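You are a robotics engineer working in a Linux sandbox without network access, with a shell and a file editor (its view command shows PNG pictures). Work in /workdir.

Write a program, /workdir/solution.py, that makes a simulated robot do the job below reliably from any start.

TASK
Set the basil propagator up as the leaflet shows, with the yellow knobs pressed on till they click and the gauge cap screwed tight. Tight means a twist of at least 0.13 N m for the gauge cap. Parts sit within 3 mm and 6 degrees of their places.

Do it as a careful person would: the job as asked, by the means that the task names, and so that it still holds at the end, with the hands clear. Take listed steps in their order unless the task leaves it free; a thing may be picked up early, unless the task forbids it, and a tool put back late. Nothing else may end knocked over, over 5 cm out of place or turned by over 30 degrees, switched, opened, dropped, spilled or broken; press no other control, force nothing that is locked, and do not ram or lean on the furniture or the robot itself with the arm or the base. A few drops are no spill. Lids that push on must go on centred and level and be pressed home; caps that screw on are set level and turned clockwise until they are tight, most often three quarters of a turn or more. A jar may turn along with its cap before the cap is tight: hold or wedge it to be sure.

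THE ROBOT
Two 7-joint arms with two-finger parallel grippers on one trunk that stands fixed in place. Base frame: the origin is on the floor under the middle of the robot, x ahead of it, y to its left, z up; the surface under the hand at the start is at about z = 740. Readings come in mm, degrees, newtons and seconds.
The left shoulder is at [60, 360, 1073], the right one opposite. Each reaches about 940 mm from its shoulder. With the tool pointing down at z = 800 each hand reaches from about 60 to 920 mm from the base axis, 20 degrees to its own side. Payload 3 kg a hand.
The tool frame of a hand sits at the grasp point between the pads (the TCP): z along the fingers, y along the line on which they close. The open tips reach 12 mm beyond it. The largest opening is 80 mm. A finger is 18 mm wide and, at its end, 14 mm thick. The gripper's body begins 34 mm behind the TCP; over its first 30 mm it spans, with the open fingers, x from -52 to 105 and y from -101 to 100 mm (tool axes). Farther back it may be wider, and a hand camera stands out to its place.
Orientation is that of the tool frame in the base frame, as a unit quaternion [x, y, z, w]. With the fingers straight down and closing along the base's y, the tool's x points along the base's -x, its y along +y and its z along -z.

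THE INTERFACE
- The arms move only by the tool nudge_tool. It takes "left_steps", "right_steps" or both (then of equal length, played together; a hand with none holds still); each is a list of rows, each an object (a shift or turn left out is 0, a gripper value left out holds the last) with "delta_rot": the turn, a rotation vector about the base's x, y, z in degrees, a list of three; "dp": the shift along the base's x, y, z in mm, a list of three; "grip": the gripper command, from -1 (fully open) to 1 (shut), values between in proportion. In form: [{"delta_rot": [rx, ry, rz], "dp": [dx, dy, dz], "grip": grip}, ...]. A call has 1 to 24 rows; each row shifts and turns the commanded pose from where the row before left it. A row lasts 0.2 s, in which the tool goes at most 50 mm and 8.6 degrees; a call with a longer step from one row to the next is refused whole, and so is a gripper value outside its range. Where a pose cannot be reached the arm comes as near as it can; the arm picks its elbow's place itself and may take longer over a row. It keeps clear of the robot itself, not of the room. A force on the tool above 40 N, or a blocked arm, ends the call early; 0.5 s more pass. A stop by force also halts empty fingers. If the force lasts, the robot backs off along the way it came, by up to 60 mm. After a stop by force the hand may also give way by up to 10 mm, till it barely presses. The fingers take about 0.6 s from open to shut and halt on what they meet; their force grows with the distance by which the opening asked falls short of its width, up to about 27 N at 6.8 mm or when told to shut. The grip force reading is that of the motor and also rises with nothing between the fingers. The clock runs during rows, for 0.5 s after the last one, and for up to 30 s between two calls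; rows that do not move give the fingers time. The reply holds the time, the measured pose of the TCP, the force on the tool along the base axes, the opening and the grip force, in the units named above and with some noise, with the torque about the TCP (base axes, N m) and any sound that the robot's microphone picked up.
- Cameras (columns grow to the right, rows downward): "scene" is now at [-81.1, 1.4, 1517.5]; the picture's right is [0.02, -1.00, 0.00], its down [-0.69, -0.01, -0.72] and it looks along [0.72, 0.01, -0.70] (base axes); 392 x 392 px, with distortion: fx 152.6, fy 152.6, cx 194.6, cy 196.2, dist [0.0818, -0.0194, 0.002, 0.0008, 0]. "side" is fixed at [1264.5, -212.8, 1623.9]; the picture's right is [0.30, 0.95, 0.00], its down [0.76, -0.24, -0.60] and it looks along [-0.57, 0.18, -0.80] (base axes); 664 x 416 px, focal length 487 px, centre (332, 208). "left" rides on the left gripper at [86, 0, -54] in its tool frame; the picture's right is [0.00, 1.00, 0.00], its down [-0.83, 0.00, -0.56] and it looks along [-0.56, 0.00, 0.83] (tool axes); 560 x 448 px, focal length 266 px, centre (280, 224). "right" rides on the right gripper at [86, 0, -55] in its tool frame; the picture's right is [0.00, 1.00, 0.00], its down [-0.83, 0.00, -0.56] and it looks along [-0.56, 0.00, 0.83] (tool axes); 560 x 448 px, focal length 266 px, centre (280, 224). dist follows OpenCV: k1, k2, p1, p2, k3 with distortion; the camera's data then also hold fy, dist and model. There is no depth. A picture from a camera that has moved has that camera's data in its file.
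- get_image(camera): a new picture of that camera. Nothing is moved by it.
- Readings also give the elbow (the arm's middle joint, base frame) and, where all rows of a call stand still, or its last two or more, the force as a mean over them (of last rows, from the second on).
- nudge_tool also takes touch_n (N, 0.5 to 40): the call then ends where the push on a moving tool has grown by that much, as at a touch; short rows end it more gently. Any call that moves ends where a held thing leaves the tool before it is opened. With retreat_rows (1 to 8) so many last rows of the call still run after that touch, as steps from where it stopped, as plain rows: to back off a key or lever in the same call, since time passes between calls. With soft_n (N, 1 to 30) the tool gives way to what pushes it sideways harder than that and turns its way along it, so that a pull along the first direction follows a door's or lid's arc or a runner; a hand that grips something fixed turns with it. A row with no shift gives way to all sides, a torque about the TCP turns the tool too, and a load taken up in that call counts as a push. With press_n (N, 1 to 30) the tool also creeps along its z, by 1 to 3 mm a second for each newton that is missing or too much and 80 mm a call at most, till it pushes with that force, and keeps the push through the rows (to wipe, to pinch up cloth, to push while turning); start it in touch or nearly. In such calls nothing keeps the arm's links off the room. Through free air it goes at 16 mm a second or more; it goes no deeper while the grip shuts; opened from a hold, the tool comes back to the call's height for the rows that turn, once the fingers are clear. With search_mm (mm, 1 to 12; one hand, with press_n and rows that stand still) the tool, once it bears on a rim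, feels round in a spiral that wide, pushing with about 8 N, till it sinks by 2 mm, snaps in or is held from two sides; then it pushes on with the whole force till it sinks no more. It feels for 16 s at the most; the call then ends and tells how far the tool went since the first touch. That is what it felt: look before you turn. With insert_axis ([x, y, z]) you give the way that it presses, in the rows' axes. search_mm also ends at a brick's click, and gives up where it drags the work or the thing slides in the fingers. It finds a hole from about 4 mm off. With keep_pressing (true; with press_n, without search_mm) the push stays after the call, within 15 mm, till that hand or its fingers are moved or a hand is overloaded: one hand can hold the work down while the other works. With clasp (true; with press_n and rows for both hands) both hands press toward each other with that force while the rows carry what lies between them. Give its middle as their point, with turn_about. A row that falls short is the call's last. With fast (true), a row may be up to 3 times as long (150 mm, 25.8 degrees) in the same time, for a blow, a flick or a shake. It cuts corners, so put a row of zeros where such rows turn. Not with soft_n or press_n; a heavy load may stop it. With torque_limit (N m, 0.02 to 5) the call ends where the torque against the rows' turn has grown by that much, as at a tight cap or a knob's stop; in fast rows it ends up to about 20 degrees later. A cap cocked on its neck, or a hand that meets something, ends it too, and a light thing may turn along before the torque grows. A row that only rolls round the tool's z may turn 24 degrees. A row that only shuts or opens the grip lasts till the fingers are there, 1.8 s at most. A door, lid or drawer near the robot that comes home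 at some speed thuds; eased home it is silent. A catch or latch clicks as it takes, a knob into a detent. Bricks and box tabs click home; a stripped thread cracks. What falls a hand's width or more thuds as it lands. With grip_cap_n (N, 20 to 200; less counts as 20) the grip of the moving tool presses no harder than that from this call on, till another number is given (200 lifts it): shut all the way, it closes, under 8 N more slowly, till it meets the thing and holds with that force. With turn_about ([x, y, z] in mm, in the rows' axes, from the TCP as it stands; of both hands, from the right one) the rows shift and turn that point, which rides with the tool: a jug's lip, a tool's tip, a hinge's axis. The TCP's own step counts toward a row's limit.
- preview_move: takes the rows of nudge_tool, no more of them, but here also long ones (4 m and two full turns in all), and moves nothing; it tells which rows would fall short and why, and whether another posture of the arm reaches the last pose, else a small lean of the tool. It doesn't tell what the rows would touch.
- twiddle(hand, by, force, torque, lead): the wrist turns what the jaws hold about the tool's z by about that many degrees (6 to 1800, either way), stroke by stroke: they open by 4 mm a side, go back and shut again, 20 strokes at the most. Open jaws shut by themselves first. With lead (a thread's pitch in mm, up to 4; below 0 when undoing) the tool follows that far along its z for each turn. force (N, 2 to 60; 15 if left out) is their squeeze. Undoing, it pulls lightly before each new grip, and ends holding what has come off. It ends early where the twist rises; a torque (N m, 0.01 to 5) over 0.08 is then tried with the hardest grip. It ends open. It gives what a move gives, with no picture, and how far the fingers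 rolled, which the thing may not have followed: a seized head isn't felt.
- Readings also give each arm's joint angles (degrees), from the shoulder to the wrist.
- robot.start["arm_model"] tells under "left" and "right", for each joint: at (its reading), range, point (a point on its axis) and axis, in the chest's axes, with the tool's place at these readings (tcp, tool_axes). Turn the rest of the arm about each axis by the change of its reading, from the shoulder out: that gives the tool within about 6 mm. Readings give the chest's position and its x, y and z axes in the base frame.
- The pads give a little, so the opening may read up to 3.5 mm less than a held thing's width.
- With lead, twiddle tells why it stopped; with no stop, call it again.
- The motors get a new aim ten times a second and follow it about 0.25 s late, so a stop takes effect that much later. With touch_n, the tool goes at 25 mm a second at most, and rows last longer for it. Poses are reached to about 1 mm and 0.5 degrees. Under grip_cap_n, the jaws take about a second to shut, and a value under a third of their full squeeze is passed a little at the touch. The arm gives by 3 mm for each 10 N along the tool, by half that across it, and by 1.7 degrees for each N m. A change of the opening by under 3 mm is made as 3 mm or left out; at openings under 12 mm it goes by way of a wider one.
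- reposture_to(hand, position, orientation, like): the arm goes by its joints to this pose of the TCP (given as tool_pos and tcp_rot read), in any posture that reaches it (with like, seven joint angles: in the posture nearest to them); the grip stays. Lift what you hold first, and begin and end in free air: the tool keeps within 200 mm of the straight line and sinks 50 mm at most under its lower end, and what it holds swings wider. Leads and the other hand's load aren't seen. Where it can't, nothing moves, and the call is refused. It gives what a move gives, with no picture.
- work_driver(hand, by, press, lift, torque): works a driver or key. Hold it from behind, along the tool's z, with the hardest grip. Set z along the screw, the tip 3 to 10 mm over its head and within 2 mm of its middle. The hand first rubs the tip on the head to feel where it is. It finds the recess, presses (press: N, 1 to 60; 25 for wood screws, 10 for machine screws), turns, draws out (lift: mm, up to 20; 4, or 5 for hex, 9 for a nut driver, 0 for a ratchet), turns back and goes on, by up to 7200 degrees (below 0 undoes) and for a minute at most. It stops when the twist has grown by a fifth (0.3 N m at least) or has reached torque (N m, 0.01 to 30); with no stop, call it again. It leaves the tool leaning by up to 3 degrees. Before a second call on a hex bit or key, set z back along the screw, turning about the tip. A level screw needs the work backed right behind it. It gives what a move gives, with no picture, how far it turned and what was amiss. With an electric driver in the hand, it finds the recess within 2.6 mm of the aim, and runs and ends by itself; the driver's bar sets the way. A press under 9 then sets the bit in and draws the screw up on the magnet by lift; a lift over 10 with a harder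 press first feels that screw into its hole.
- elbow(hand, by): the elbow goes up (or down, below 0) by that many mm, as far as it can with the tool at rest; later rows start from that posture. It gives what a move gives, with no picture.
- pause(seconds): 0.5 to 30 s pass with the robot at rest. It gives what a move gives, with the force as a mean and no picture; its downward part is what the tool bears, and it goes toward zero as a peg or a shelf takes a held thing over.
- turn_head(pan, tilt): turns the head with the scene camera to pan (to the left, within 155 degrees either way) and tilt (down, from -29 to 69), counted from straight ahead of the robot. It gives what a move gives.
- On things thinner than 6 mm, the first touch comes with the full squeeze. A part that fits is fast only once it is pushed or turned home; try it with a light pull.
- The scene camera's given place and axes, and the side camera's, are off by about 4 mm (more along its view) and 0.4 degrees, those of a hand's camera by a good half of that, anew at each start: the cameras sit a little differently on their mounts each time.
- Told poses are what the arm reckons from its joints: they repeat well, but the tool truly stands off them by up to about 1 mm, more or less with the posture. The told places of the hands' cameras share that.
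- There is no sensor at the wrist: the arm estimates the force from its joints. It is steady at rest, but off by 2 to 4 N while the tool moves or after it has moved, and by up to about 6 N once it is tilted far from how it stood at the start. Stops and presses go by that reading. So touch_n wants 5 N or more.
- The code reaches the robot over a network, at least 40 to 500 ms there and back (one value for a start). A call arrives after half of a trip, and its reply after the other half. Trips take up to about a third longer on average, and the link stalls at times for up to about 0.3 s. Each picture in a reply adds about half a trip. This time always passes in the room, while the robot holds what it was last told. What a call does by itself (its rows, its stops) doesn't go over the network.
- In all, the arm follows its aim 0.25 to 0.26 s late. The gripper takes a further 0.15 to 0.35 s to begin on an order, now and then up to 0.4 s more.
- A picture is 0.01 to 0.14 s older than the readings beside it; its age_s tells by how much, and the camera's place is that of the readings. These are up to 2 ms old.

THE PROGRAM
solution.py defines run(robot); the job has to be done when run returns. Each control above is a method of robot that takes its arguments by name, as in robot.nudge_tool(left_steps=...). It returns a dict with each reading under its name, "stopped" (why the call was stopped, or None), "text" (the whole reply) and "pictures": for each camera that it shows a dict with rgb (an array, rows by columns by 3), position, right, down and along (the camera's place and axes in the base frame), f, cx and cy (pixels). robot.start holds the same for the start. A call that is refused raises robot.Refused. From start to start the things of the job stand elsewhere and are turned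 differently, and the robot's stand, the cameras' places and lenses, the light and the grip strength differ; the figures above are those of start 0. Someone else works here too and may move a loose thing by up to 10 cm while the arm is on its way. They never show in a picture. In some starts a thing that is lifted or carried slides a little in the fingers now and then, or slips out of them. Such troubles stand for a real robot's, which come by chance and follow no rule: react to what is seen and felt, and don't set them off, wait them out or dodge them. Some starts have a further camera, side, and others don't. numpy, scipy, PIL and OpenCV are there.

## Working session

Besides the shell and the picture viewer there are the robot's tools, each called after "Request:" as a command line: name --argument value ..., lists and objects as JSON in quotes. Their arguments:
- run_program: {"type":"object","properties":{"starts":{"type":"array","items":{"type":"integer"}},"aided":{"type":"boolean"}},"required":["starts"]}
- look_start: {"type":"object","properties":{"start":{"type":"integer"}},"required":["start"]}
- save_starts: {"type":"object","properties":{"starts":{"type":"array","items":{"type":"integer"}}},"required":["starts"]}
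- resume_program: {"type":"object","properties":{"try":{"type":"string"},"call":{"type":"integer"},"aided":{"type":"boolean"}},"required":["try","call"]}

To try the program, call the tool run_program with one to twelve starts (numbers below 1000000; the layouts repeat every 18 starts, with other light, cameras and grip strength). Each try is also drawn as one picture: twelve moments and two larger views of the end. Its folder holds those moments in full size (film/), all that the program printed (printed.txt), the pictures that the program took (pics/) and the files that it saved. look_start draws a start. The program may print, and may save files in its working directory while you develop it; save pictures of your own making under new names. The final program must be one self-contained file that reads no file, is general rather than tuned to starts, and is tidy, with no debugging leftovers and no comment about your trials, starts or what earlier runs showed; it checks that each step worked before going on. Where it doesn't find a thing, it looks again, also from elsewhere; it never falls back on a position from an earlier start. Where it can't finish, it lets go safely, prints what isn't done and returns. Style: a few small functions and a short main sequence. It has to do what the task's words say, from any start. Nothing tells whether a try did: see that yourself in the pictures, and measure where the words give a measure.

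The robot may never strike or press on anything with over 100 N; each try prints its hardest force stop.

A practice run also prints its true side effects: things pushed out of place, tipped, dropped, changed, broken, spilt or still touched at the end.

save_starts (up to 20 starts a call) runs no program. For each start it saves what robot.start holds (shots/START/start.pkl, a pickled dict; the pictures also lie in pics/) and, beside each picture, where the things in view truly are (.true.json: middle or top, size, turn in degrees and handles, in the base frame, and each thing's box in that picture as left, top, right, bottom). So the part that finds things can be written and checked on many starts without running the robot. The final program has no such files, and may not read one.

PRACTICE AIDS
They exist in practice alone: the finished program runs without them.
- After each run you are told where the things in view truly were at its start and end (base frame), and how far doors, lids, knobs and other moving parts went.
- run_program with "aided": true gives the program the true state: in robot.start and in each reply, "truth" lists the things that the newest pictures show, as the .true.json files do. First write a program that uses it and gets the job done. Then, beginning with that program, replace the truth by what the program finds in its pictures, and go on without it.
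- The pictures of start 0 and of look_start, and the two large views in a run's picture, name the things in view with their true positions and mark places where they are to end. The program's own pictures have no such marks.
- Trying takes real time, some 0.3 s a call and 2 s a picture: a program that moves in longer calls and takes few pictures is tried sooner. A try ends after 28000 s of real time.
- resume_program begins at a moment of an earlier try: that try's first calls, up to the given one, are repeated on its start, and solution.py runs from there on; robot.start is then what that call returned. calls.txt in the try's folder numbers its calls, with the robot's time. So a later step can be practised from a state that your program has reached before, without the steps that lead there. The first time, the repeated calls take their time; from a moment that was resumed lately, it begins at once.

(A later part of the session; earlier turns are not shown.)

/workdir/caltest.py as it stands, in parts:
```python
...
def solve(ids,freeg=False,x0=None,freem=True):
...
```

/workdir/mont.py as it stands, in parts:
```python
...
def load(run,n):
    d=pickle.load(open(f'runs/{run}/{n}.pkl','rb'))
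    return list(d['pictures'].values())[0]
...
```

View /workdir/v/a.png

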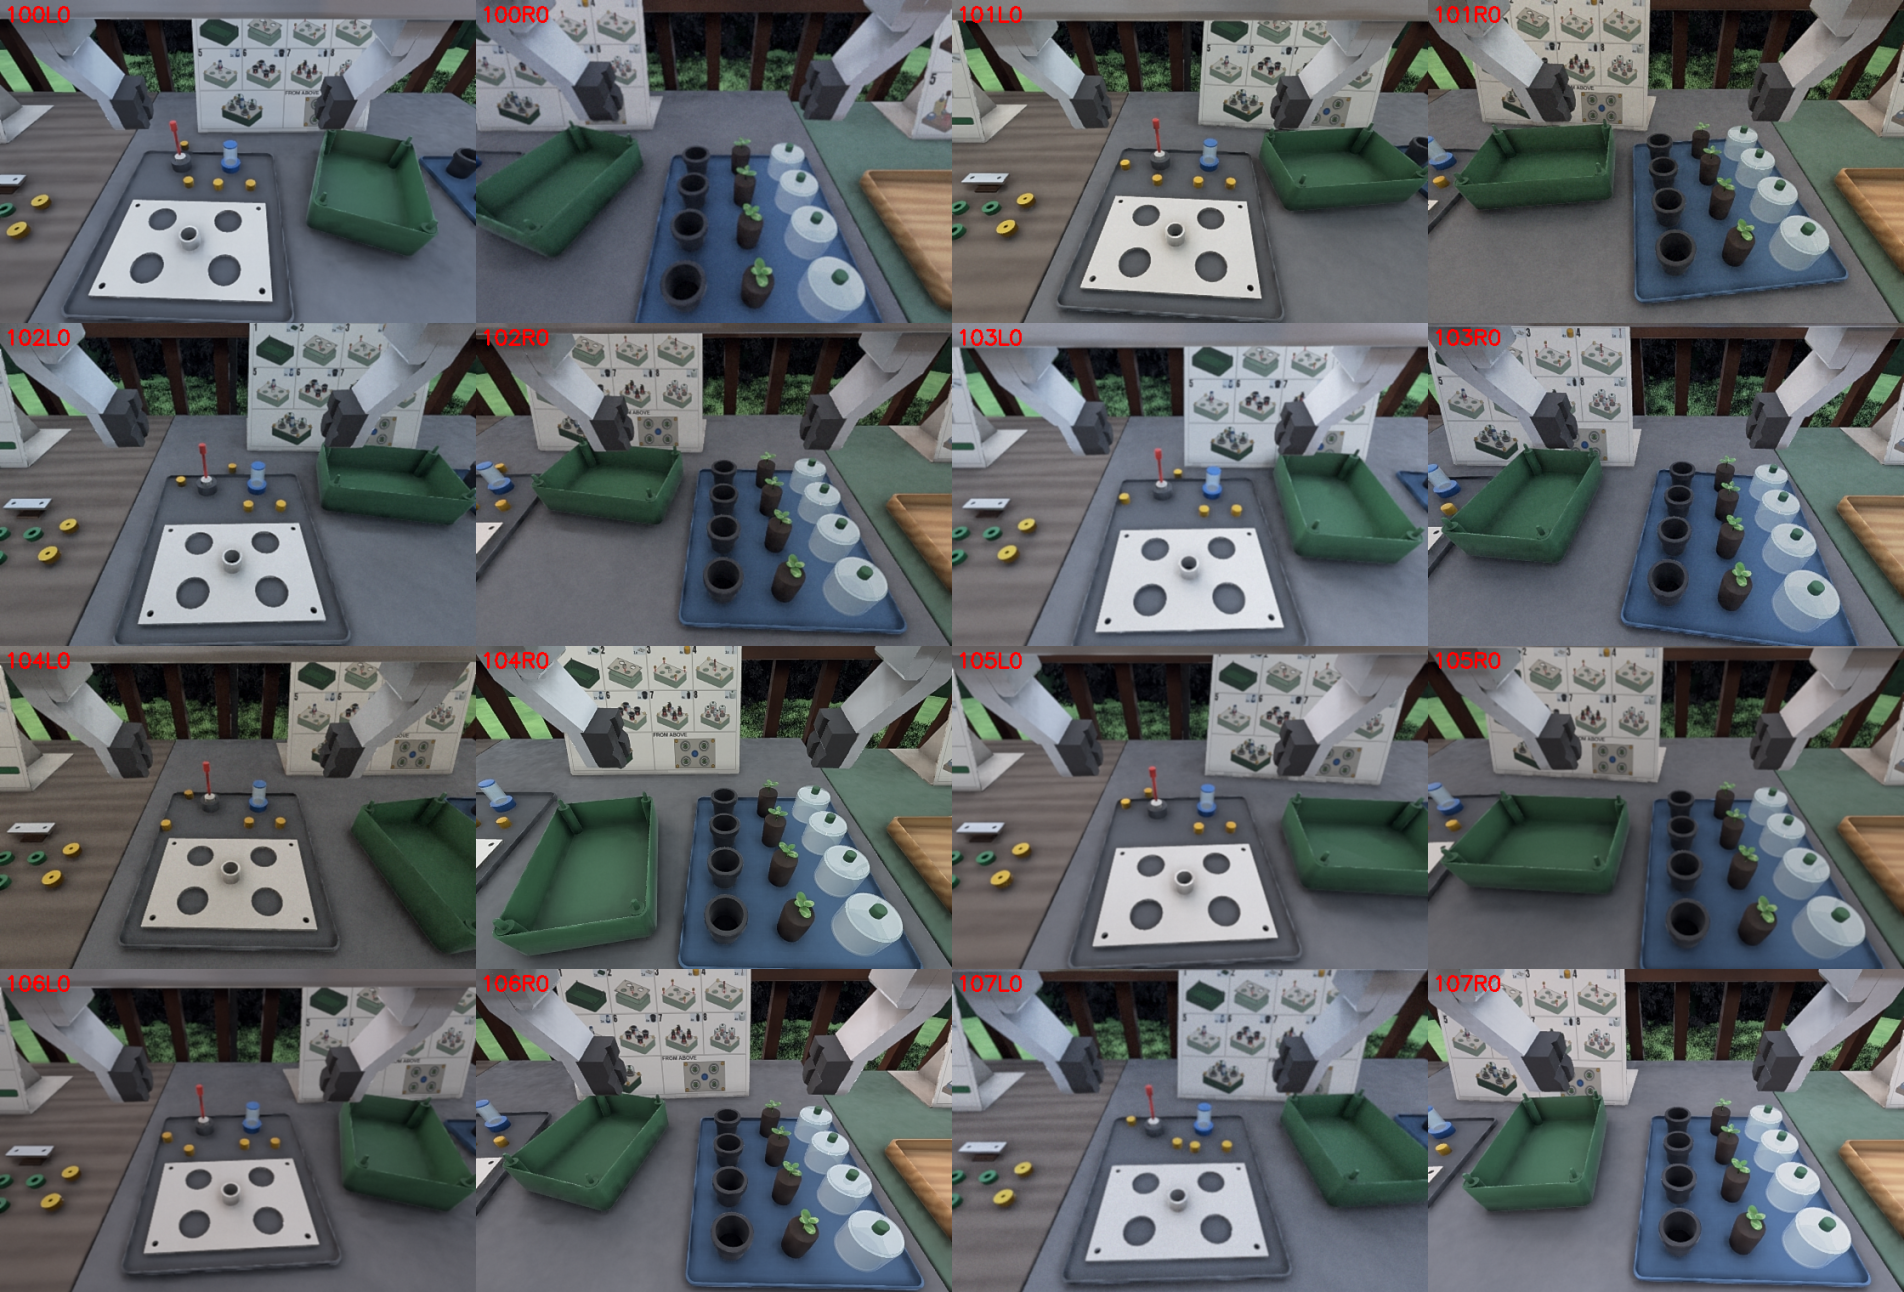

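Request:
run_program --starts '[109,110,111,112,113,114,115,116,117]'

```text
start 109: the program ran to its end; ended at 11 s after 11 calls; force stops 0; side effects: none; picture: runs/007_start109/film.png
truly, at the start (base frame, mm): propagator tank middle [761.0, -56.0, 778.0], turned -10.0 degrees; planting deck middle [649.0, 241.0, 758.0], turned -88.0 degrees; level float middle [827.0, 297.0, 796.0], turned -88.0 degrees; seedling pot middle [630.0, -282.0, 766.0], turned -90.0 degrees; basil seedling middle [630.0, -364.0, 780.0], turned -180.0 degrees; clear dome middle [630.0, -449.0, 776.0], turned -90.0 degrees; seedling pot middle [708.0, -282.0, 766.0], turned -90.0 degrees; basil seedling middle [708.0, -364.0, 780.0], turned -145.0 degrees; clear dome middle [708.0, -449.0, 776.0], turned -90.0 degrees; seedling pot middle [786.0, -281.0, 766.0], turned -90.0 degrees; basil seedling middle [786.0, -363.0, 780.0], turned -110.0 degrees; clear dome middle [786.0, -448.0, 776.0], turned -90.0 degrees; seedling pot middle [864.0, -281.0, 766.0], turned -90.0 degrees; basil seedling middle [864.0, -363.0, 780.0], turned -75.0 degrees; clear dome middle [864.0, -448.0, 776.0], turned -90.0 degrees; locking knob middle [804.0, 356.0, 751.0], turned 156.0 degrees
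truly, at the end (base frame, mm): propagator tank middle [761.0, -56.0, 778.0], turned -10.0 degrees; planting deck middle [649.0, 241.0, 758.0], turned -88.0 degrees; level float middle [827.0, 297.0, 796.0], turned -88.0 degrees; seedling pot middle [630.0, -282.0, 766.0], turned -90.0 degrees; basil seedling middle [630.0, -364.0, 780.0], turned -180.0 degrees; clear dome middle [630.0, -449.0, 776.0], turned -90.0 degrees; seedling pot middle [708.0, -282.0, 766.0], turned -90.0 degrees; basil seedling middle [708.0, -364.0, 780.0], turned -145.0 degrees; clear dome middle [708.0, -449.0, 776.0], turned -90.0 degrees; seedling pot middle [786.0, -281.0, 766.0], turned -90.0 degrees; basil seedling middle [786.0, -363.0, 780.0], turned -110.0 degrees; clear dome middle [786.0, -448.0, 776.0], turned -90.0 degrees; seedling pot middle [864.0, -281.0, 766.0], turned -90.0 degrees; basil seedling middle [864.0, -363.0, 780.0], turned -75.0 degrees; clear dome middle [864.0, -448.0, 776.0], turned -90.0 degrees; locking knob middle [804.0, 356.0, 751.0], turned 156.0 degrees

start 110: the program ran to its end; ended at 9 s after 11 calls; force stops 0; side effects: none; picture: runs/007_start110/film.png
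truly, at the start (base frame, mm): propagator tank middle [726.0, -75.0, 778.0], turned -168.0 degrees; planting deck middle [663.0, 237.0, 758.0], turned -89.0 degrees; level float middle [842.0, 289.0, 796.0], turned -89.0 degrees; seedling pot middle [623.0, -261.0, 766.0], turned -93.0 degrees; basil seedling middle [619.0, -343.0, 780.0], turned 177.0 degrees; clear dome middle [615.0, -428.0, 776.0], turned -93.0 degrees; seedling pot middle [701.0, -265.0, 766.0], turned -93.0 degrees; basil seedling middle [697.0, -347.0, 780.0], turned -148.0 degrees; clear dome middle [693.0, -432.0, 776.0], turned -93.0 degrees; seedling pot middle [779.0, -268.0, 766.0], turned -93.0 degrees; basil seedling middle [775.0, -350.0, 780.0], turned -113.0 degrees; clear dome middle [771.0, -435.0, 776.0], turned -93.0 degrees; seedling pot middle [857.0, -272.0, 766.0], turned -93.0 degrees; basil seedling middle [853.0, -354.0, 780.0], turned -78.0 degrees; clear dome middle [849.0, -439.0, 776.0], turned -93.0 degrees; locking knob middle [784.0, 329.0, 751.0], turned -179.0 degrees
truly, at the end (base frame, mm): propagator tank middle [726.0, -75.0, 778.0], turned -168.0 degrees; planting deck middle [663.0, 237.0, 758.0], turned -89.0 degrees; level float middle [842.0, 289.0, 796.0], turned -89.0 degrees; seedling pot middle [623.0, -261.0, 766.0], turned -93.0 degrees; basil seedling middle [619.0, -343.0, 780.0], turned 177.0 degrees; clear dome middle [615.0, -428.0, 776.0], turned -93.0 degrees; seedling pot middle [701.0, -265.0, 766.0], turned -93.0 degrees; basil seedling middle [697.0, -347.0, 780.0], turned -148.0 degrees; clear dome middle [693.0, -432.0, 776.0], turned -93.0 degrees; seedling pot middle [779.0, -268.0, 766.0], turned -93.0 degrees; basil seedling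 middle [775.0, -350.0, 780.0], turned -113.0 degrees; clear dome middle [771.0, -435.0, 776.0], turned -93.0 degrees; seedling pot middle [857.0, -272.0, 766.0], turned -93.0 degrees; basil seedling middle [853.0, -354.0, 780.0], turned -78.0 degrees; clear dome middle [849.0, -439.0, 776.0], turned -93.0 degrees; locking knob middle [784.0, 329.0, 751.0], turned -179.0 degrees

start 111: the program ran to its end; ended at 9 s after 11 calls; force stops 0; side effects: none; picture: runs/007_start111/film.png
truly, at the start (base frame, mm): propagator tank middle [770.0, -13.0, 778.0], turned -90.0 degrees; planting deck middle [669.0, 292.0, 758.0], turned -92.0 degrees; level float middle [851.0, 334.0, 796.0], turned -92.0 degrees; seedling pot middle [597.0, -222.0, 766.0], turned -87.0 degrees; basil seedling middle [601.0, -304.0, 780.0], turned -177.0 degrees; clear dome middle [606.0, -389.0, 776.0], turned -87.0 degrees; seedling pot middle [675.0, -218.0, 766.0], turned -87.0 degrees; basil seedling middle [679.0, -300.0, 780.0], turned -142.0 degrees; clear dome middle [683.0, -385.0, 776.0], turned -87.0 degrees; seedling pot middle [753.0, -214.0, 766.0], turned -87.0 degrees; basil seedling middle [757.0, -296.0, 780.0], turned -107.0 degrees; clear dome middle [761.0, -381.0, 776.0], turned -87.0 degrees; seedling pot middle [831.0, -210.0, 766.0], turned -87.0 degrees; basil seedling middle [835.0, -292.0, 780.0], turned -72.0 degrees; clear dome middle [839.0, -377.0, 776.0], turned -87.0 degrees; locking knob middle [800.0, 409.0, 751.0], turned -170.0 degrees
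truly, at the end (base frame, mm): propagator tank middle [770.0, -13.0, 778.0], turned -90.0 degrees; planting deck middle [669.0, 292.0, 758.0], turned -92.0 degrees; level float middle [851.0, 334.0, 796.0], turned -92.0 degrees; seedling pot middle [597.0, -222.0, 766.0], turned -87.0 degrees; basil seedling middle [601.0, -304.0, 780.0], turned -177.0 degrees; clear dome middle [606.0, -389.0, 776.0], turned -87.0 degrees; seedling pot middle [675.0, -218.0, 766.0], turned -87.0 degrees; basil seedling middle [679.0, -300.0, 780.0], turned -142.0 degrees; clear dome middle [683.0, -385.0, 776.0], turned -87.0 degrees; seedling pot middle [753.0, -214.0, 766.0], turned -87.0 degrees; basil seedling middle [757.0, -296.0, 780.0], turned -107.0 degrees; clear dome middle [761.0, -381.0, 776.0], turned -87.0 degrees; seedling pot middle [831.0, -210.0, 766.0], turned -87.0 degrees; basil seedling middle [835.0, -292.0, 780.0], turned -72.0 degrees; clear dome middle [839.0, -377.0, 776.0], turned -87.0 degrees; locking knob middle [800.0, 409.0, 751.0], turned -170.0 degrees

start 112: the program ran to its end; ended at 12 s after 11 calls; force stops 0; side effects: none; picture: runs/007_start112/film.png
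truly, at the start (base frame, mm): propagator tank middle [745.0, -22.0, 778.0], turned -85.0 degrees; planting deck middle [646.0, 290.0, 758.0], turned 86.0 degrees; level float middle [840.0, 344.0, 796.0], turned -92.0 degrees; seedling pot middle [586.0, -225.0, 766.0], turned -89.0 degrees; basil seedling middle [588.0, -307.0, 780.0], turned -179.0 degrees; clear dome middle [589.0, -392.0, 776.0], turned -89.0 degrees; seedling pot middle [664.0, -223.0, 766.0], turned -89.0 degrees; basil seedling middle [666.0, -305.0, 780.0], turned -144.0 degrees; clear dome middle [667.0, -390.0, 776.0], turned -89.0 degrees; seedling pot middle [742.0, -222.0, 766.0], turned -89.0 degrees; basil seedling middle [744.0, -304.0, 780.0], turned -109.0 degrees; clear dome middle [745.0, -389.0, 776.0], turned -89.0 degrees; seedling pot middle [820.0, -221.0, 766.0], turned -89.0 degrees; basil seedling middle [822.0, -303.0, 780.0], turned -74.0 degrees; clear dome middle [823.0, -388.0, 776.0], turned -89.0 degrees; locking knob middle [774.0, 300.0, 751.0], turned 13.0 degrees
truly, at the end (base frame, mm): propagator tank middle [745.0, -22.0, 778.0], turned -85.0 degrees; planting deck middle [646.0, 290.0, 758.0], turned 86.0 degrees; level float middle [840.0, 344.0, 796.0], turned -92.0 degrees; seedling pot middle [586.0, -225.0, 766.0], turned -89.0 degrees; basil seedling middle [588.0, -307.0, 780.0], turned -179.0 degrees; clear dome middle [589.0, -392.0, 776.0], turned -89.0 degrees; seedling pot middle [664.0, -223.0, 766.0], turned -89.0 degrees; basil seedling middle [666.0, -305.0, 780.0], turned -144.0 degrees; clear dome middle [667.0, -390.0, 776.0], turned -89.0 degrees; seedling pot middle [742.0, -222.0, 766.0], turned -89.0 degrees; basil seedling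 middle [744.0, -304.0, 780.0], turned -109.0 degrees; clear dome middle [745.0, -389.0, 776.0], turned -89.0 degrees; seedling pot middle [820.0, -221.0, 766.0], turned -89.0 degrees; basil seedling middle [822.0, -303.0, 780.0], turned -74.0 degrees; clear dome middle [823.0, -388.0, 776.0], turned -89.0 degrees; locking knob middle [774.0, 300.0, 751.0], turned 13.0 degrees

start 113: the program ran to its end; ended at 12 s after 11 calls; force stops 0; side effects: none; picture: runs/007_start113/film.png
truly, at the start (base frame, mm): propagator tank middle [779.0, -45.0, 778.0], turned -70.0 degrees; planting deck middle [667.0, 253.0, 758.0], turned -89.0 degrees; level float middle [846.0, 306.0, 796.0], turned -89.0 degrees; seedling pot middle [611.0, -273.0, 766.0], turned -86.0 degrees; basil seedling middle [618.0, -355.0, 780.0], turned -176.0 degrees; clear dome middle [624.0, -440.0, 776.0], turned -86.0 degrees; seedling pot middle [689.0, -267.0, 766.0], turned -86.0 degrees; basil seedling middle [696.0, -349.0, 780.0], turned -141.0 degrees; clear dome middle [702.0, -434.0, 776.0], turned -86.0 degrees; seedling pot middle [767.0, -261.0, 766.0], turned -86.0 degrees; basil seedling middle [773.0, -343.0, 780.0], turned -106.0 degrees; clear dome middle [780.0, -428.0, 776.0], turned -86.0 degrees; seedling pot middle [845.0, -255.0, 766.0], turned -86.0 degrees; basil seedling middle [851.0, -337.0, 780.0], turned -71.0 degrees; clear dome middle [858.0, -422.0, 776.0], turned -86.0 degrees; locking knob middle [874.0, 260.0, 751.0], turned 114.0 degrees
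truly, at the end (base frame, mm): propagator tank middle [779.0, -45.0, 778.0], turned -70.0 degrees; planting deck middle [667.0, 253.0, 758.0], turned -89.0 degrees; level float middle [846.0, 306.0, 796.0], turned -89.0 degrees; seedling pot middle [611.0, -273.0, 766.0], turned -86.0 degrees; basil seedling middle [618.0, -355.0, 780.0], turned -176.0 degrees; clear dome middle [624.0, -440.0, 776.0], turned -86.0 degrees; seedling pot middle [689.0, -267.0, 766.0], turned -86.0 degrees; basil seedling middle [696.0, -349.0, 780.0], turned -141.0 degrees; clear dome middle [702.0, -434.0, 776.0], turned -86.0 degrees; seedling pot middle [767.0, -261.0, 766.0], turned -86.0 degrees; basil seedling middle [773.0, -343.0, 780.0], turned -106.0 degrees; clear dome middle [780.0, -428.0, 776.0], turned -86.0 degrees; seedling pot middle [845.0, -255.0, 766.0], turned -86.0 degrees; basil seedling middle [851.0, -337.0, 780.0], turned -71.0 degrees; clear dome middle [858.0, -422.0, 776.0], turned -86.0 degrees; locking knob middle [874.0, 260.0, 751.0], turned 114.0 degrees

start 114: the program ran to its end; ended at 17 s after 11 calls; force stops 0; side effects: none; picture: runs/007_start114/film.png
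truly, at the start (base frame, mm): propagator tank middle [694.0, -96.0, 778.0], turned 29.0 degrees; planting deck middle [661.0, 198.0, 758.0], turned -92.0 degrees; level float middle [843.0, 242.0, 796.0], turned -92.0 degrees; seedling pot middle [620.0, -311.0, 766.0], turned -93.0 degrees; basil seedling middle [615.0, -393.0, 780.0], turned 177.0 degrees; clear dome middle [610.0, -478.0, 776.0], turned -93.0 degrees; seedling pot middle [698.0, -315.0, 766.0], turned -93.0 degrees; basil seedling middle [693.0, -397.0, 780.0], turned -148.0 degrees; clear dome middle [688.0, -482.0, 776.0], turned -93.0 degrees; seedling pot middle [776.0, -320.0, 766.0], turned -93.0 degrees; basil seedling middle [771.0, -402.0, 780.0], turned -113.0 degrees; clear dome middle [766.0, -487.0, 776.0], turned -93.0 degrees; seedling pot middle [854.0, -324.0, 766.0], turned -93.0 degrees; basil seedling middle [849.0, -406.0, 780.0], turned -78.0 degrees; clear dome middle [844.0, -491.0, 776.0], turned -93.0 degrees; locking knob middle [793.0, 240.0, 751.0], turned -168.0 degrees
truly, at the end (base frame, mm): propagator tank middle [694.0, -96.0, 778.0], turned 29.0 degrees; planting deck middle [661.0, 198.0, 758.0], turned -92.0 degrees; level float middle [843.0, 242.0, 796.0], turned -92.0 degrees; seedling pot middle [620.0, -311.0, 766.0], turned -93.0 degrees; basil seedling middle [615.0, -393.0, 780.0], turned 177.0 degrees; clear dome middle [610.0, -478.0, 776.0], turned -93.0 degrees; seedling pot middle [698.0, -315.0, 766.0], turned -93.0 degrees; basil seedling middle [693.0, -397.0, 780.0], turned -148.0 degrees; clear dome middle [688.0, -482.0, 776.0], turned -93.0 degrees; seedling pot middle [776.0, -320.0, 766.0], turned -93.0 degrees; basil seedling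 middle [771.0, -402.0, 780.0], turned -113.0 degrees; clear dome middle [766.0, -487.0, 776.0], turned -93.0 degrees; seedling pot middle [854.0, -324.0, 766.0], turned -93.0 degrees; basil seedling middle [849.0, -406.0, 780.0], turned -78.0 degrees; clear dome middle [844.0, -491.0, 776.0], turned -93.0 degrees; locking knob middle [793.0, 240.0, 751.0], turned -168.0 degrees

start 115: the program ran to its end; ended at 11 s after 11 calls; force stops 0; side effects: none; picture: runs/007_start115/film.png
truly, at the start (base frame, mm): propagator tank middle [716.0, 17.0, 778.0], turned -176.0 degrees; planting deck middle [670.0, 291.0, 758.0], turned -90.0 degrees; level float middle [850.0, 341.0, 796.0], turned -90.0 degrees; seedling pot middle [621.0, -202.0, 766.0], turned -95.0 degrees; basil seedling middle [614.0, -283.0, 780.0], turned 175.0 degrees; clear dome middle [607.0, -368.0, 776.0], turned -95.0 degrees; seedling pot middle [699.0, -208.0, 766.0], turned -95.0 degrees; basil seedling middle [692.0, -290.0, 780.0], turned -150.0 degrees; clear dome middle [685.0, -375.0, 776.0], turned -95.0 degrees; seedling pot middle [776.0, -215.0, 766.0], turned -95.0 degrees; basil seedling middle [770.0, -296.0, 780.0], turned -115.0 degrees; clear dome middle [762.0, -381.0, 776.0], turned -95.0 degrees; seedling pot middle [854.0, -221.0, 766.0], turned -95.0 degrees; basil seedling middle [847.0, -303.0, 780.0], turned -80.0 degrees; clear dome middle [840.0, -388.0, 776.0], turned -95.0 degrees; locking knob middle [882.0, 407.0, 751.0], turned 48.0 degrees
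truly, at the end (base frame, mm): propagator tank middle [716.0, 17.0, 778.0], turned -176.0 degrees; planting deck middle [670.0, 291.0, 758.0], turned -90.0 degrees; level float middle [850.0, 341.0, 796.0], turned -90.0 degrees; seedling pot middle [621.0, -202.0, 766.0], turned -95.0 degrees; basil seedling middle [614.0, -283.0, 780.0], turned 175.0 degrees; clear dome middle [607.0, -368.0, 776.0], turned -95.0 degrees; seedling pot middle [699.0, -208.0, 766.0], turned -95.0 degrees; basil seedling middle [692.0, -290.0, 780.0], turned -150.0 degrees; clear dome middle [685.0, -375.0, 776.0], turned -95.0 degrees; seedling pot middle [776.0, -215.0, 766.0], turned -95.0 degrees; basil seedling middle [770.0, -296.0, 780.0], turned -115.0 degrees; clear dome middle [762.0, -381.0, 776.0], turned -95.0 degrees; seedling pot middle [854.0, -221.0, 766.0], turned -95.0 degrees; basil seedling middle [847.0, -303.0, 780.0], turned -80.0 degrees; clear dome middle [840.0, -388.0, 776.0], turned -95.0 degrees; locking knob middle [882.0, 407.0, 751.0], turned 48.0 degrees

start 116: the program ran to its end; ended at 10 s after 11 calls; force stops 0; side effects: none; picture: runs/007_start116/film.png
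truly, at the start (base frame, mm): propagator tank middle [672.0, -47.0, 778.0], turned -100.0 degrees; planting deck middle [679.0, 243.0, 758.0], turned -89.0 degrees; level float middle [859.0, 295.0, 796.0], turned -89.0 degrees; seedling pot middle [612.0, -275.0, 766.0], turned -91.0 degrees; basil seedling middle [610.0, -357.0, 780.0], turned 179.0 degrees; clear dome middle [608.0, -442.0, 776.0], turned -91.0 degrees; seedling pot middle [690.0, -277.0, 766.0], turned -91.0 degrees; basil seedling middle [688.0, -359.0, 780.0], turned -146.0 degrees; clear dome middle [686.0, -444.0, 776.0], turned -91.0 degrees; seedling pot middle [768.0, -279.0, 766.0], turned -91.0 degrees; basil seedling middle [766.0, -361.0, 780.0], turned -111.0 degrees; clear dome middle [764.0, -446.0, 776.0], turned -91.0 degrees; seedling pot middle [846.0, -281.0, 766.0], turned -91.0 degrees; basil seedling middle [844.0, -363.0, 780.0], turned -76.0 degrees; clear dome middle [842.0, -448.0, 776.0], turned -91.0 degrees; locking knob middle [813.0, 369.0, 751.0], turned -158.0 degrees
truly, at the end (base frame, mm): propagator tank middle [672.0, -47.0, 778.0], turned -100.0 degrees; planting deck middle [679.0, 243.0, 758.0], turned -89.0 degrees; level float middle [859.0, 295.0, 796.0], turned -89.0 degrees; seedling pot middle [612.0, -275.0, 766.0], turned -91.0 degrees; basil seedling middle [610.0, -357.0, 780.0], turned 179.0 degrees; clear dome middle [608.0, -442.0, 776.0], turned -91.0 degrees; seedling pot middle [690.0, -277.0, 766.0], turned -91.0 degrees; basil seedling middle [688.0, -359.0, 780.0], turned -146.0 degrees; clear dome middle [686.0, -444.0, 776.0], turned -91.0 degrees; seedling pot middle [768.0, -279.0, 766.0], turned -91.0 degrees; basil seedling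 middle [766.0, -361.0, 780.0], turned -111.0 degrees; clear dome middle [764.0, -446.0, 776.0], turned -91.0 degrees; seedling pot middle [846.0, -281.0, 766.0], turned -91.0 degrees; basil seedling middle [844.0, -363.0, 780.0], turned -76.0 degrees; clear dome middle [842.0, -448.0, 776.0], turned -91.0 degrees; locking knob middle [813.0, 369.0, 751.0], turned -158.0 degrees

start 117: the program ran to its end; ended at 11 s after 11 calls; force stops 0; side effects: none; picture: runs/007_start117/film.png
truly, at the start (base frame, mm): propagator tank middle [761.0, -92.0, 778.0], turned -162.0 degrees; planting deck middle [653.0, 192.0, 758.0], turned -88.0 degrees; level float middle [831.0, 248.0, 796.0], turned -88.0 degrees; seedling pot middle [625.0, -309.0, 766.0], turned -94.0 degrees; basil seedling middle [620.0, -391.0, 780.0], turned 176.0 degrees; clear dome middle [615.0, -475.0, 776.0], turned -94.0 degrees; seedling pot middle [703.0, -314.0, 766.0], turned -94.0 degrees; basil seedling middle [698.0, -395.0, 780.0], turned -149.0 degrees; clear dome middle [693.0, -480.0, 776.0], turned -94.0 degrees; seedling pot middle [781.0, -318.0, 766.0], turned -94.0 degrees; basil seedling middle [776.0, -400.0, 780.0], turned -114.0 degrees; clear dome middle [770.0, -485.0, 776.0], turned -94.0 degrees; seedling pot middle [859.0, -323.0, 766.0], turned -94.0 degrees; basil seedling middle [854.0, -405.0, 780.0], turned -79.0 degrees; clear dome middle [848.0, -490.0, 776.0], turned -94.0 degrees; locking knob middle [908.0, 258.0, 747.0], turned 150.0 degrees
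truly, at the end (base frame, mm): propagator tank middle [761.0, -92.0, 778.0], turned -162.0 degrees; planting deck middle [653.0, 192.0, 758.0], turned -88.0 degrees; level float middle [831.0, 248.0, 796.0], turned -88.0 degrees; seedling pot middle [625.0, -309.0, 766.0], turned -94.0 degrees; basil seedling middle [620.0, -391.0, 780.0], turned 176.0 degrees; clear dome middle [615.0, -475.0, 776.0], turned -94.0 degrees; seedling pot middle [703.0, -314.0, 766.0], turned -94.0 degrees; basil seedling middle [698.0, -395.0, 780.0], turned -149.0 degrees; clear dome middle [693.0, -480.0, 776.0], turned -94.0 degrees; seedling pot middle [781.0, -318.0, 766.0], turned -94.0 degrees; basil seedling middle [776.0, -400.0, 780.0], turned -114.0 degrees; clear dome middle [770.0, -485.0, 776.0], turned -94.0 degrees; seedling pot middle [859.0, -323.0, 766.0], turned -94.0 degrees; basil seedling middle [854.0, -405.0, 780.0], turned -79.0 degrees; clear dome middle [848.0, -490.0, 776.0], turned -94.0 degrees; locking knob middle [908.0, 258.0, 747.0], turned 150.0 degrees
```

```bash
cd /workdir; mkdir -p src; cat > src/a_head.py <<'E'
"""Assemble the basil propagator in the order of its leaflet.

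The right hand slides the tank to where both arms reach it. The left hand fits the deck, the
four knobs, the float and the gauge cap; the right hand fits the pots, seedlings and domes.
Parts are found by fitting their outlines to the pictures of the hand cameras.
Units are mm, degrees and newtons. A pose is (x, y, z, yaw, tip about x, tip about y).
"""
from dataclasses import dataclass
from itertools import product

import cv2
import numpy as np
from scipy.ndimage import gaussian_filter1d, map_coordinates
from scipy.spatial.transform import Rotation

TABLE, TRAY, RIM, DECK_TOP = 740.0, 744.0, 800.0, 805.0
UP = np.array([0.0, 0.0, 1.0])


class Trouble(Exception):
    """A step that could not be done."""


def turn(x=0.0, y=0.0, z=0.0):
    return Rotation.from_rotvec([x, y, z], degrees=True).as_matrix()


def pose_at(x, y, z, yaw=0.0):
    return np.array([x, y, z, yaw, 0.0, 0.0])


def placed(points, pose):
    """Points of a part, given from the middle of its foot, in the base frame."""
    return np.asarray(points) @ (turn(pose[4], pose[5]) @ turn(z=pose[3])).T + pose[:3]


def apart(a, b):
    return float(np.hypot(a[0] - b[0], a[1] - b[1]))


def wrap(angle, period=360.0):
    return (angle + period / 2) % period - period / 2


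E
cat > src/b_parts.py <<'E'
# ---------------------------------------------------------------- the parts

COLOURS = {'light': (0.33, 0.33, 0.33), 'dark': (0.0, -0.3, -0.7), 'yellow': (0.5, 0.3, -0.8),
           'red': (1.0, -0.6, -0.4), 'green': (-1.0, 2.0, -1.0), 'blue': (-1.0, 0.0, 1.0),
           'brown': (1.0, -0.3, -1.2)}


def ring(radius, z, x=0.0, y=0.0):
    a = np.linspace(0, 2 * np.pi, 32, endpoint=False)
    return np.c_[x + radius * np.cos(a), y + radius * np.sin(a), np.full(32, z)]


def corners(x, y):
    return [(x, y), (x, -y), (-x, -y), (-x, y)]


def oblong(length, width, radius, z):
    return np.vstack([ring(radius, z, x, y) for x, y in corners(length / 2 - radius, width / 2 - radius)])


@dataclass
class Piece:
    """A convex piece of a part, spanned by level loops; a hole shows its colour outside."""
    colour: str
    loops: list
    hole: bool = False


@dataclass(eq=False)
class Part:
    name: str
    pieces: list
    columns: list       # (radius, height) of upright cylinders that enclose it
    grasp: float        # height of the TCP over its foot
    width: float        # its width there
    round: bool = True


STUDS, POT_HOLES = corners(103, 68), corners(53, 41)
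TANK = Part('tank', [Piece('green', [oblong(228, 158, 14, 60), oblong(227, 157, 14, 4)])]
            + [Piece('green', [ring(3.2, 60, *s), ring(3.2, 73, *s), ring(2, 76, *s)]) for s in STUDS],
            [], 48, 3, round=False)
DECK = Part('deck', [Piece('light', [oblong(230, 160, 0.1, 5)])]
            + [Piece('light', [ring(22.2, 5, *h)], True) for h in POT_HOLES]
            + [Piece('light', [ring(4.1, 5, *s)], True) for s in STUDS],
            [(14.5, 28)], 19, 29, round=False)
KNOB = Part('knob', [Piece('yellow', [ring(9, 0), ring(9, 14), ring(8, 15)])], [(9, 15)], 13, 18)
FLOAT = Part('float', [Piece('red', [ring(6, 83), ring(6, 98)]), Piece('red', [ring(3, 30), ring(3, 83)]),
                       Piece('light', [ring(10, 26), ring(3, 30)])], [(10, 30), (6, 98)], 96, 12)
CAP = Part('gauge cap', [Piece('blue', [ring(19, 0), ring(19, 15)]),
                         Piece('blue', [ring(12.8, 56.5), ring(12.8, 59)])], [(19, 15), (13, 59)], 46, 26)
POT = Part('pot', [Piece('dark', [ring(25.4, 33), ring(25.4, 45)]), Piece('dark', [ring(19, 0), ring(21, 33)]),
                   Piece('light', [ring(19.5, 45)], True)], [(25.5, 45)], 46, 51)
SEEDLING = Part('seedling', [Piece('brown', [ring(15, 0), ring(17, 52)])], [(17, 73)], 53, 34)
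DOME = Part('dome', [Piece('light', [ring(7, 52), ring(7, 63), ring(6, 64)], True),
                     Piece('light', [ring(29.5, 0), ring(29.5, 47), ring(27, 51)])], [(30, 52), (7, 64)], 64, 14)


E
cat > src/c_see.py <<'E'
# ---------------------------------------------------------------- seeing

def finger_points(opening):
    """Convex pieces of the two fingers, in the tool frame."""
    levels = [(11, 10, 0, 15.5), (-10.5, 11, 0, 18), (-25, 12.5, 9, 27), (-40, 12.5, 9, 27)]
    return [np.array([(sx * x, side * (opening / 2 + y), z) for z, x, *ys in pair for y in ys for sx in (-1, 1)])
            for side in (-1, 1) for pair in zip(levels, levels[1:])]


class View:
    """A picture of a hand camera. `mount` is the camera's offset from its told place."""

    def __init__(self, picture, tcp, axes, opening, mount):
        self.picture, self.mount = picture, mount
        rgb = picture['rgb'].astype(np.float32) + 8
        tint = rgb[::4, ::4].reshape(-1, 3) / rgb[::4, ::4].reshape(-1, 3).mean(1, keepdims=True)
        self.rgb = rgb / np.median(tint[np.ptp(tint, axis=1) <= np.quantile(np.ptp(tint, axis=1), 0.4)], axis=0)
        self.level = cv2.GaussianBlur(self.rgb.max(2), (0, 0), 3)
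        u, _, vt = np.linalg.svd(np.array([picture[k] for k in ('right', 'down', 'along')]).T)
        self.axes = u @ vt
        hidden = np.zeros(self.level.shape, np.uint8)
        for piece in finger_points(opening):
            cv2.fillConvexPoly(hidden, cv2.convexHull(self.project(piece @ axes.T + tcp).round().astype(np.int32)), 1)
        self.clear = 1 - cv2.dilate(hidden, np.ones((5, 5), np.uint8))
        self.clear[:3] = self.clear[-3:] = self.clear[:, :3] = self.clear[:, -3:] = 0

    def project(self, points, mount=None):
        mount = self.mount if mount is None else mount
        p = self.picture
        q = ((points - p['position']) @ self.axes - mount[:3]) @ turn(*mount[3:])
        q = q[..., :2] / np.maximum(q[..., 2:], 5.0)
        return q * p['f'] + [p['cx'] - 0.5, p['cy'] - 0.5]

    def shade(self, colour):
        return self.rgb @ np.array(COLOURS[colour], np.float32)

    def shows(self, pixels):
        return sample(self.clear, pixels, 0) > 0


def sample(image, pixels, order=1):
    return map_coordinates(image, [pixels[..., 1], pixels[..., 0]], order=order)


def outline(view, part, pose):
    """Yield each piece with the visible points of its contour and their outward normals."""
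    bodies = [np.vstack(piece.loops) for piece in part.pieces]
    shadows = [view.project(placed(body, pose)).astype(np.float32) for body in bodies]
    for piece, body, flat in zip(part.pieces, bodies, shadows):
        hull = cv2.convexHull(flat, returnPoints=False).ravel()
        sides = flat[np.roll(hull, -1)] - flat[hull]
        length = np.linalg.norm(sides, axis=1)
        along = np.linspace(0, length.sum(), int(np.clip(length.sum() / 2.5, 12, 240)), endpoint=False)
        k = np.minimum(np.searchsorted(np.cumsum(length), along, side='right'), len(hull) - 1)
        share = (along - np.cumsum(length)[k] + length[k]) / length[k]
        points = body[hull[k]] + share[:, None] * (body[np.roll(hull, -1)[k]] - body[hull[k]])
        normals = np.c_[sides[k, 1], -sides[k, 0]] / length[k, None]
        pixels = view.project(placed(points, pose))
        keep = view.shows(pixels)
        for other, shadow in zip(part.pieces, shadows):
            if other is not piece and other.colour == piece.colour and not (other.hole or piece.hole):
                cover = cv2.convexHull(shadow)
                keep &= [cv2.pointPolygonTest(cover, tuple(map(float, p)), True) < -1 for p in pixels]
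        yield piece, points[keep], normals[keep]


def find_edges(view, part, pose, reach):
    """Contour points, their normals, the nearby edges in the picture and how strong those are."""
    steps = np.arange(-reach - 2, reach + 2.1, 0.5)
    found = []
    for piece, points, normals in outline(view, part, pose):
        pixels = view.project(placed(points, pose))
        profile = sample(view.shade(piece.colour), pixels[:, None] + steps[:, None] * normals[:, None])
        slope = gaussian_filter1d(profile, 1.6, axis=1, order=1, mode='nearest') * (1 if piece.hole else -1)
        best = (slope * (1 - 0.3 * (steps / reach) ** 2))[:, 4:-4].argmax(1) + 4
        a, b, c = (slope[np.arange(len(best)), best + i] for i in (-1, 0, 1))
        offset = steps[best] + np.clip(0.25 * (a - c) / np.minimum(a - 2 * b + c, -1e-6), -0.5, 0.5)
        strength = 7 * b / sample(view.level, pixels)
        found.append((points, normals, pixels + offset[:, None] * normals, np.clip(strength / 0.15 - 0.3, 0, 1)))
    return [np.concatenate(column) for column in zip(*found)]


def fit(views, part, pose, slack, reach=6, mount_slack=np.zeros(6)):
    """Fit a pose, and the camera's mount if it has slack, to the edges in the pictures.

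    `slack` is the expected error of each value; zero holds it fixed. Returns the pose and the
    share of the outline that lies on an edge."""
    start = np.r_[pose, views[0].mount]
    slack = np.r_[slack, mount_slack]
    free, values = np.flatnonzero(slack), start.copy()
    for span in (reach, reach, (reach + 2) / 2, 2, 2):
        edges = [find_edges(view, part, values[:6], span) for view in views]
        weight = np.concatenate([e[3] for e in edges])
        if len(weight) < 12:
            return pose, 0.0

        def misses(v):
            mount = v[6:] if mount_slack.any() else None
            return np.concatenate([((view.project(placed(points, v[:6]), mount) - seen) * normals).sum(1)
                                   for view, (points, normals, seen, _) in zip(views, edges)])

        for _ in range(3):
            miss = misses(values)
            slopes = np.array([(misses(values + 0.01 * np.eye(12)[i]) - miss) / 0.01 for i in free]).T
            w = weight / (1 + (miss / (0.35 * span)) ** 2)
            prior = 1 / slack[free] ** 2
            values[free] -= np.linalg.solve((slopes.T * w) @ slopes + np.diag(prior),
                                            (slopes.T * w) @ miss + prior * (values - start)[free])
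        if mount_slack.any():
            views[0].mount[:] = values[6:]
    return values[:6], float(np.mean(weight * (np.abs(misses(values)) < 1.0)))


def candidates(views, part, z, area, count):
    """The likeliest poses of an upright part in an area, by a filter matched to its loops."""
    cell = 2.0 if part.round else 3.0
    size = int(max(np.abs(np.vstack(part.pieces[0].loops)[:, :2]).max() * 1.3 + 8, 40) / cell)
    xs, ys = (np.arange(low - size * cell, high + size * cell, cell) for low, high in (area[:2], area[2:]))
    grid = np.stack(np.meshgrid(xs, ys, [0.0]), -1)[:, :, 0]
    yaws = [0] if part.round else range(0, 180, 5)
    score = np.zeros((len(yaws), len(ys), len(xs)), np.float32)
    for piece in part.pieces if part.round else part.pieces[:1]:
        for loop in piece.loops[:2]:
            plan = 0
            for view in views:
                pixels = view.project(grid + (z + loop[0, 2]) * UP).astype(np.float32)
                tone = view.shade(piece.colour) / view.level
                plan = plan + cv2.remap(tone, pixels, None, cv2.INTER_LINEAR, borderMode=cv2.BORDER_REPLICATE)
            for i, yaw in enumerate(yaws):
                disc = np.zeros((2 * size + 1,) * 2, np.float32)
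                shape = cv2.convexHull(np.int32(((loop @ turn(z=yaw).T)[:, :2] / cell + size) * 16))
                cv2.fillConvexPoly(disc, shape, 1.0, shift=4)
                kernel = cv2.GaussianBlur(disc, (0, 0), 0.7) - cv2.GaussianBlur(disc, (0, 0), 2.5)
                score[i] += cv2.filter2D(plan, -1, kernel / np.abs(kernel).sum()) * (-1 if piece.hole else 1)
    best = score.max(0)
    peaks = best >= cv2.dilate(best, np.ones((7, 7), np.uint8))
    peaks[:size] = peaks[-size:] = peaks[:, :size] = peaks[:, -size:] = False
    spots = sorted(zip(*np.nonzero(peaks)), key=lambda spot: -best[spot])[:count]
    return [pose_at(xs[c], ys[r], z, yaws[score[:, r, c].argmax()]) for r, c in spots]


def detect(views, part, z, area, count=1):
    """Up to `count` upright parts in an area (x from, x to, y from, y to), best match first."""
    slack = [5, 5, 0, 0 if part.round else 3, 0, 0]
    fits = [fit(views, part, pose, slack, 4 if part.round else 8) for pose in candidates(views, part, z, area, count + 4)]
    found = []
    for pose, match in sorted(fits, key=lambda f: -f[1]):
        if all(apart(pose, other[0]) > 15 for other in found):
            found.append((pose, match))
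    return found


E
cat > build.sh <<'E'
#!/bin/sh
cd /workdir; cat src/[a-y]_*.py > core.py
E
chmod +x build.sh; ./build.sh
cat > tv.py <<'E'
import glob,json,pickle,time,sys
from core import *
np.set_printoptions(precision=1,suppress=True,linewidth=170)
def mkview(p,opening=80,mount=None,cam=(86,0,-54.5)):
    A=np.array([p['right'],p['down'],p['along']]).T
    T=np.array([[0,1,0],[-0.8267,0,-0.5627],[-0.5627,0,0.8267]]).T
    R=A@T.T; tcp=p['position']-R@np.array(cam)
    return View(p,tcp,R,opening,np.zeros(6) if mount is None else mount)
def lv(s,n):
    d=glob.glob(f'runs/00[67]_start{s}')[0]
    return mkview(list(pickle.load(open(f'{d}/{n}.pkl','rb'))['pictures'].values())[0])
def truth(l):
    th={}
    for f in glob.glob(f'shots/{l}/pics/*.true.json'):
        for t in json.load(open(f))['things']: th[(t['name'],tuple(t['centre']))]=t
    return list(th.values())
def draw(view,items,s=2,gain=0.8):
    im=cv2.resize((255*(view.picture['rgb'][:,:,::-1]/255.)**gain).astype(np.uint8),None,fx=s,fy=s,interpolation=cv2.INTER_CUBIC)
    for part,pose in items:
        P,N,E,W=find_edges(view,part,pose,2)
        for q,e,w in zip(view.project(placed(P,pose)),E,W):
            ok=w>0.5 and np.linalg.norm(q-e)<1
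            cv2.circle(im,tuple(np.int32((q+.5)*s)),1,(0,255,0) if ok else (0,0,255),-1)
    return im[::-1,::-1].copy()
NAMES={'tank':'propagator tank','deck':'planting deck','knob':'locking knob','float':'level float','pot':'seedling pot','seedling':'basil seedling','dome':'clear dome','gauge cap':''}
if __name__=='__main__':
    L=(540,960,80,520);Rr=(520,940,-600,-100)
    for part,z,area,cnt,names in [(TANK,740,(580,920,-200,120),1,['R2','R0']),(DECK,744,(580,800,100,400),1,['L0']),(KNOB,744,L,4,['L0','L1']),(FLOAT,747,L,1,['L0','L1']),(CAP,744,L,1,['L0','L1']),(POT,744,Rr,4,['R0','R1']),(SEEDLING,744,Rr,4,['R0','R1']),(DOME,744,Rr,4,['R0','R1'])]:
        if len(sys.argv)>1 and part.name not in sys.argv[1:]: continue
        print(part.name); t0=time.time()
        for s in range(100,118):
            f=detect([lv(s,n) for n in names],part,z,area,cnt)
            T=[t for t in truth(s%18) if t['name']==NAMES[part.name]]
            err=[round(min(apart(t['centre'],p) for p,m in f[:cnt]),1) for t in T]
            print('  ',s,'err',err,'match',[round(m,2) for p,m in f[:cnt]],'|',[round(m,2) for p,m in f[cnt:cnt+1]], *([p[:2].round() for p,m in f[:cnt]] if part in(KNOB,CAP) else []), round(wrap(f[0][0][3]-T[0]['yaw'],180),1) if not part.round else '')
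        print(time.time()-t0)
E
python3 tv.py tank deck knob
```

```text
tank
   100 err [2.6] match [0.67] | [0.39] -0.1
   101 err [6.8] match [0.51] | [0.42] 0.0
   102 err [2.7] match [0.66] | [0.39] -0.2
   103 err [2.5] match [0.85] | [0.42] 0.3
   104 err [1.4] match [0.47] | [0.39] -0.1
   105 err [1.6] match [0.88] | [0.46] 0.2
   106 err [4.3] match [0.84] | [0.5] -0.1
   107 err [5.3] match [0.73] | [0.37] -0.5
   108 err [6.3] match [0.51] | [0.37] 0.2
   109 err [1.6] match [0.45] | [0.33] 0.2
   110 err [1.8] match [0.8] | [0.39] -0.7
   111 err [4.3] match [0.81] | [0.49] 0.3
   112 err [0.9] match [0.41] | [0.39] 0.1
   113 err [6.5] match [0.88] | [0.47] 0.4
   114 err [0.7] match [0.49] | [0.27] 0.8
   115 err [2.1] match [0.96] | [0.48] -0.0
   116 err [1.6] match [0.81] | [0.42] -0.1
   117 err [0.4] match [0.76] | [0.42] 0.1
8.649896144866943
deck
   100 err [3.7] match [0.84] | [0.32] 0.4
   101 err [3.3] match [0.6] | [0.31] -0.0
   102 err [1.9] match [1.0] | [0.38] 0.1
   103 err [2.5] match [0.54] | [0.33] 0.2
   104 err [2.1] match [0.9] | [0.3] -0.1
   105 err [3.8] match [0.97] | [0.29] -0.4
   106 err [3.9] match [0.88] | [0.28] -0.2
   107 err [1.9] match [0.99] | [0.38] -0.3
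   108 err [3.3] match [1.0] | [0.3] 0.3
   109 err [2.1] match [0.98] | [0.31] -0.0
   110 err [2.5] match [1.0] | [0.37] -0.7
   111 err [4.1] match [1.0] | [0.4] -0.4
   112 err [2.9] match [0.83] | [0.27] -0.1
   113 err [3.4] match [0.95] | [0.34] -0.0
   114 err [0.1] match [0.78] | [0.29] -0.3
   115 err [1.7] match [0.65] | [0.3] -0.1
   116 err [4.7] match [1.0] | [0.4] 0.8
   117 err [2.8] match [0.7] | [0.32] -0.1
4.444823741912842
knob
   100 err [3.6] match [0.91, 0.91, 0.91, 0.56] | [0.44] [776. 209.] [784. 322.] [778. 267.] [900. 349.] 
   101 err [2.5] match [0.95, 0.87, 0.78, 0.69] | [0.67] [832. 360.] [789. 292.] [784. 217.] [781. 159.] 
   102 err [6.6] match [1.0, 1.0, 0.95, 0.8] | [0.62] [783. 151.] [781. 211.] [855. 347.] [904. 243.] 
   103 err [131.3] match [0.82, 0.74, 0.73, 0.58] | [0.5] [803. 356.] [772. 150.] [771. 208.] [677. 504.] 
   104 err [4.1] match [0.89, 0.82, 0.81, 0.68] | [0.58] [794. 366.] [800. 212.] [891. 338.] [799. 153.] 
   105 err [5.2] match [0.93, 0.92, 0.85, 0.75] | [0.5] [785. 215.] [859. 364.] [788. 156.] [899. 324.] 
   106 err [5.5] match [0.93, 0.8, 0.8, 0.75] | [0.67] [823. 371.] [786. 323.] [803. 220.] [806. 162.] 
   107 err [1.8] match [1.0, 1.0, 1.0, 1.0] | [0.5] [801. 256.] [791. 223.] [793. 163.] [871. 356.] 
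   108 err [3.5] match [1.0, 1.0, 1.0, 0.97] | [0.29] [790. 259.] [790. 199.] [810. 416.] [846. 284.] 
   109 err [2.6] match [0.98, 0.98, 0.94, 0.84] | [0.44] [803. 354.] [847. 363.] [771. 215.] [773. 155.] 
   110 err [2.3] match [0.91, 0.9, 0.89, 0.89] | [0.57] [785. 207.] [786. 148.] [785. 327.] [905. 366.] 
   111 err [4.5] match [1.0, 1.0, 1.0, 1.0] | [0.38] [804. 309.] [791. 254.] [788. 194.] [801. 406.] 
   112 err [2.3] match [1.0, 1.0, 1.0, 0.98] | [0.5] [778. 208.] [779. 268.] [829. 420.] [773. 302.] 
   113 err [3.3] match [1.0, 1.0, 0.98, 0.92] | [0.63] [789. 228.] [833. 357.] [790. 167.] [875. 263.] 
   114 err [0.9] match [1.0, 0.98, 0.98, 0.93] | [0.48] [851. 191.] [779. 103.] [781. 163.] [792. 239.] 
   115 err [3.0] match [0.92, 0.89, 0.89, 0.89] | [0.32] [884. 409.] [792. 201.] [792. 262.] [911. 295.] 
   116 err [5.5] match [1.0, 1.0, 1.0, 1.0] | [0.54] [797. 216.] [798. 156.] [808. 371.] [883. 349.] 
   117 err [5.5] match [0.89, 0.88, 0.78, 0.77] | [0.45] [786. 275.] [777. 170.] [779. 111.] [903. 260.] 
2.741558313369751
```

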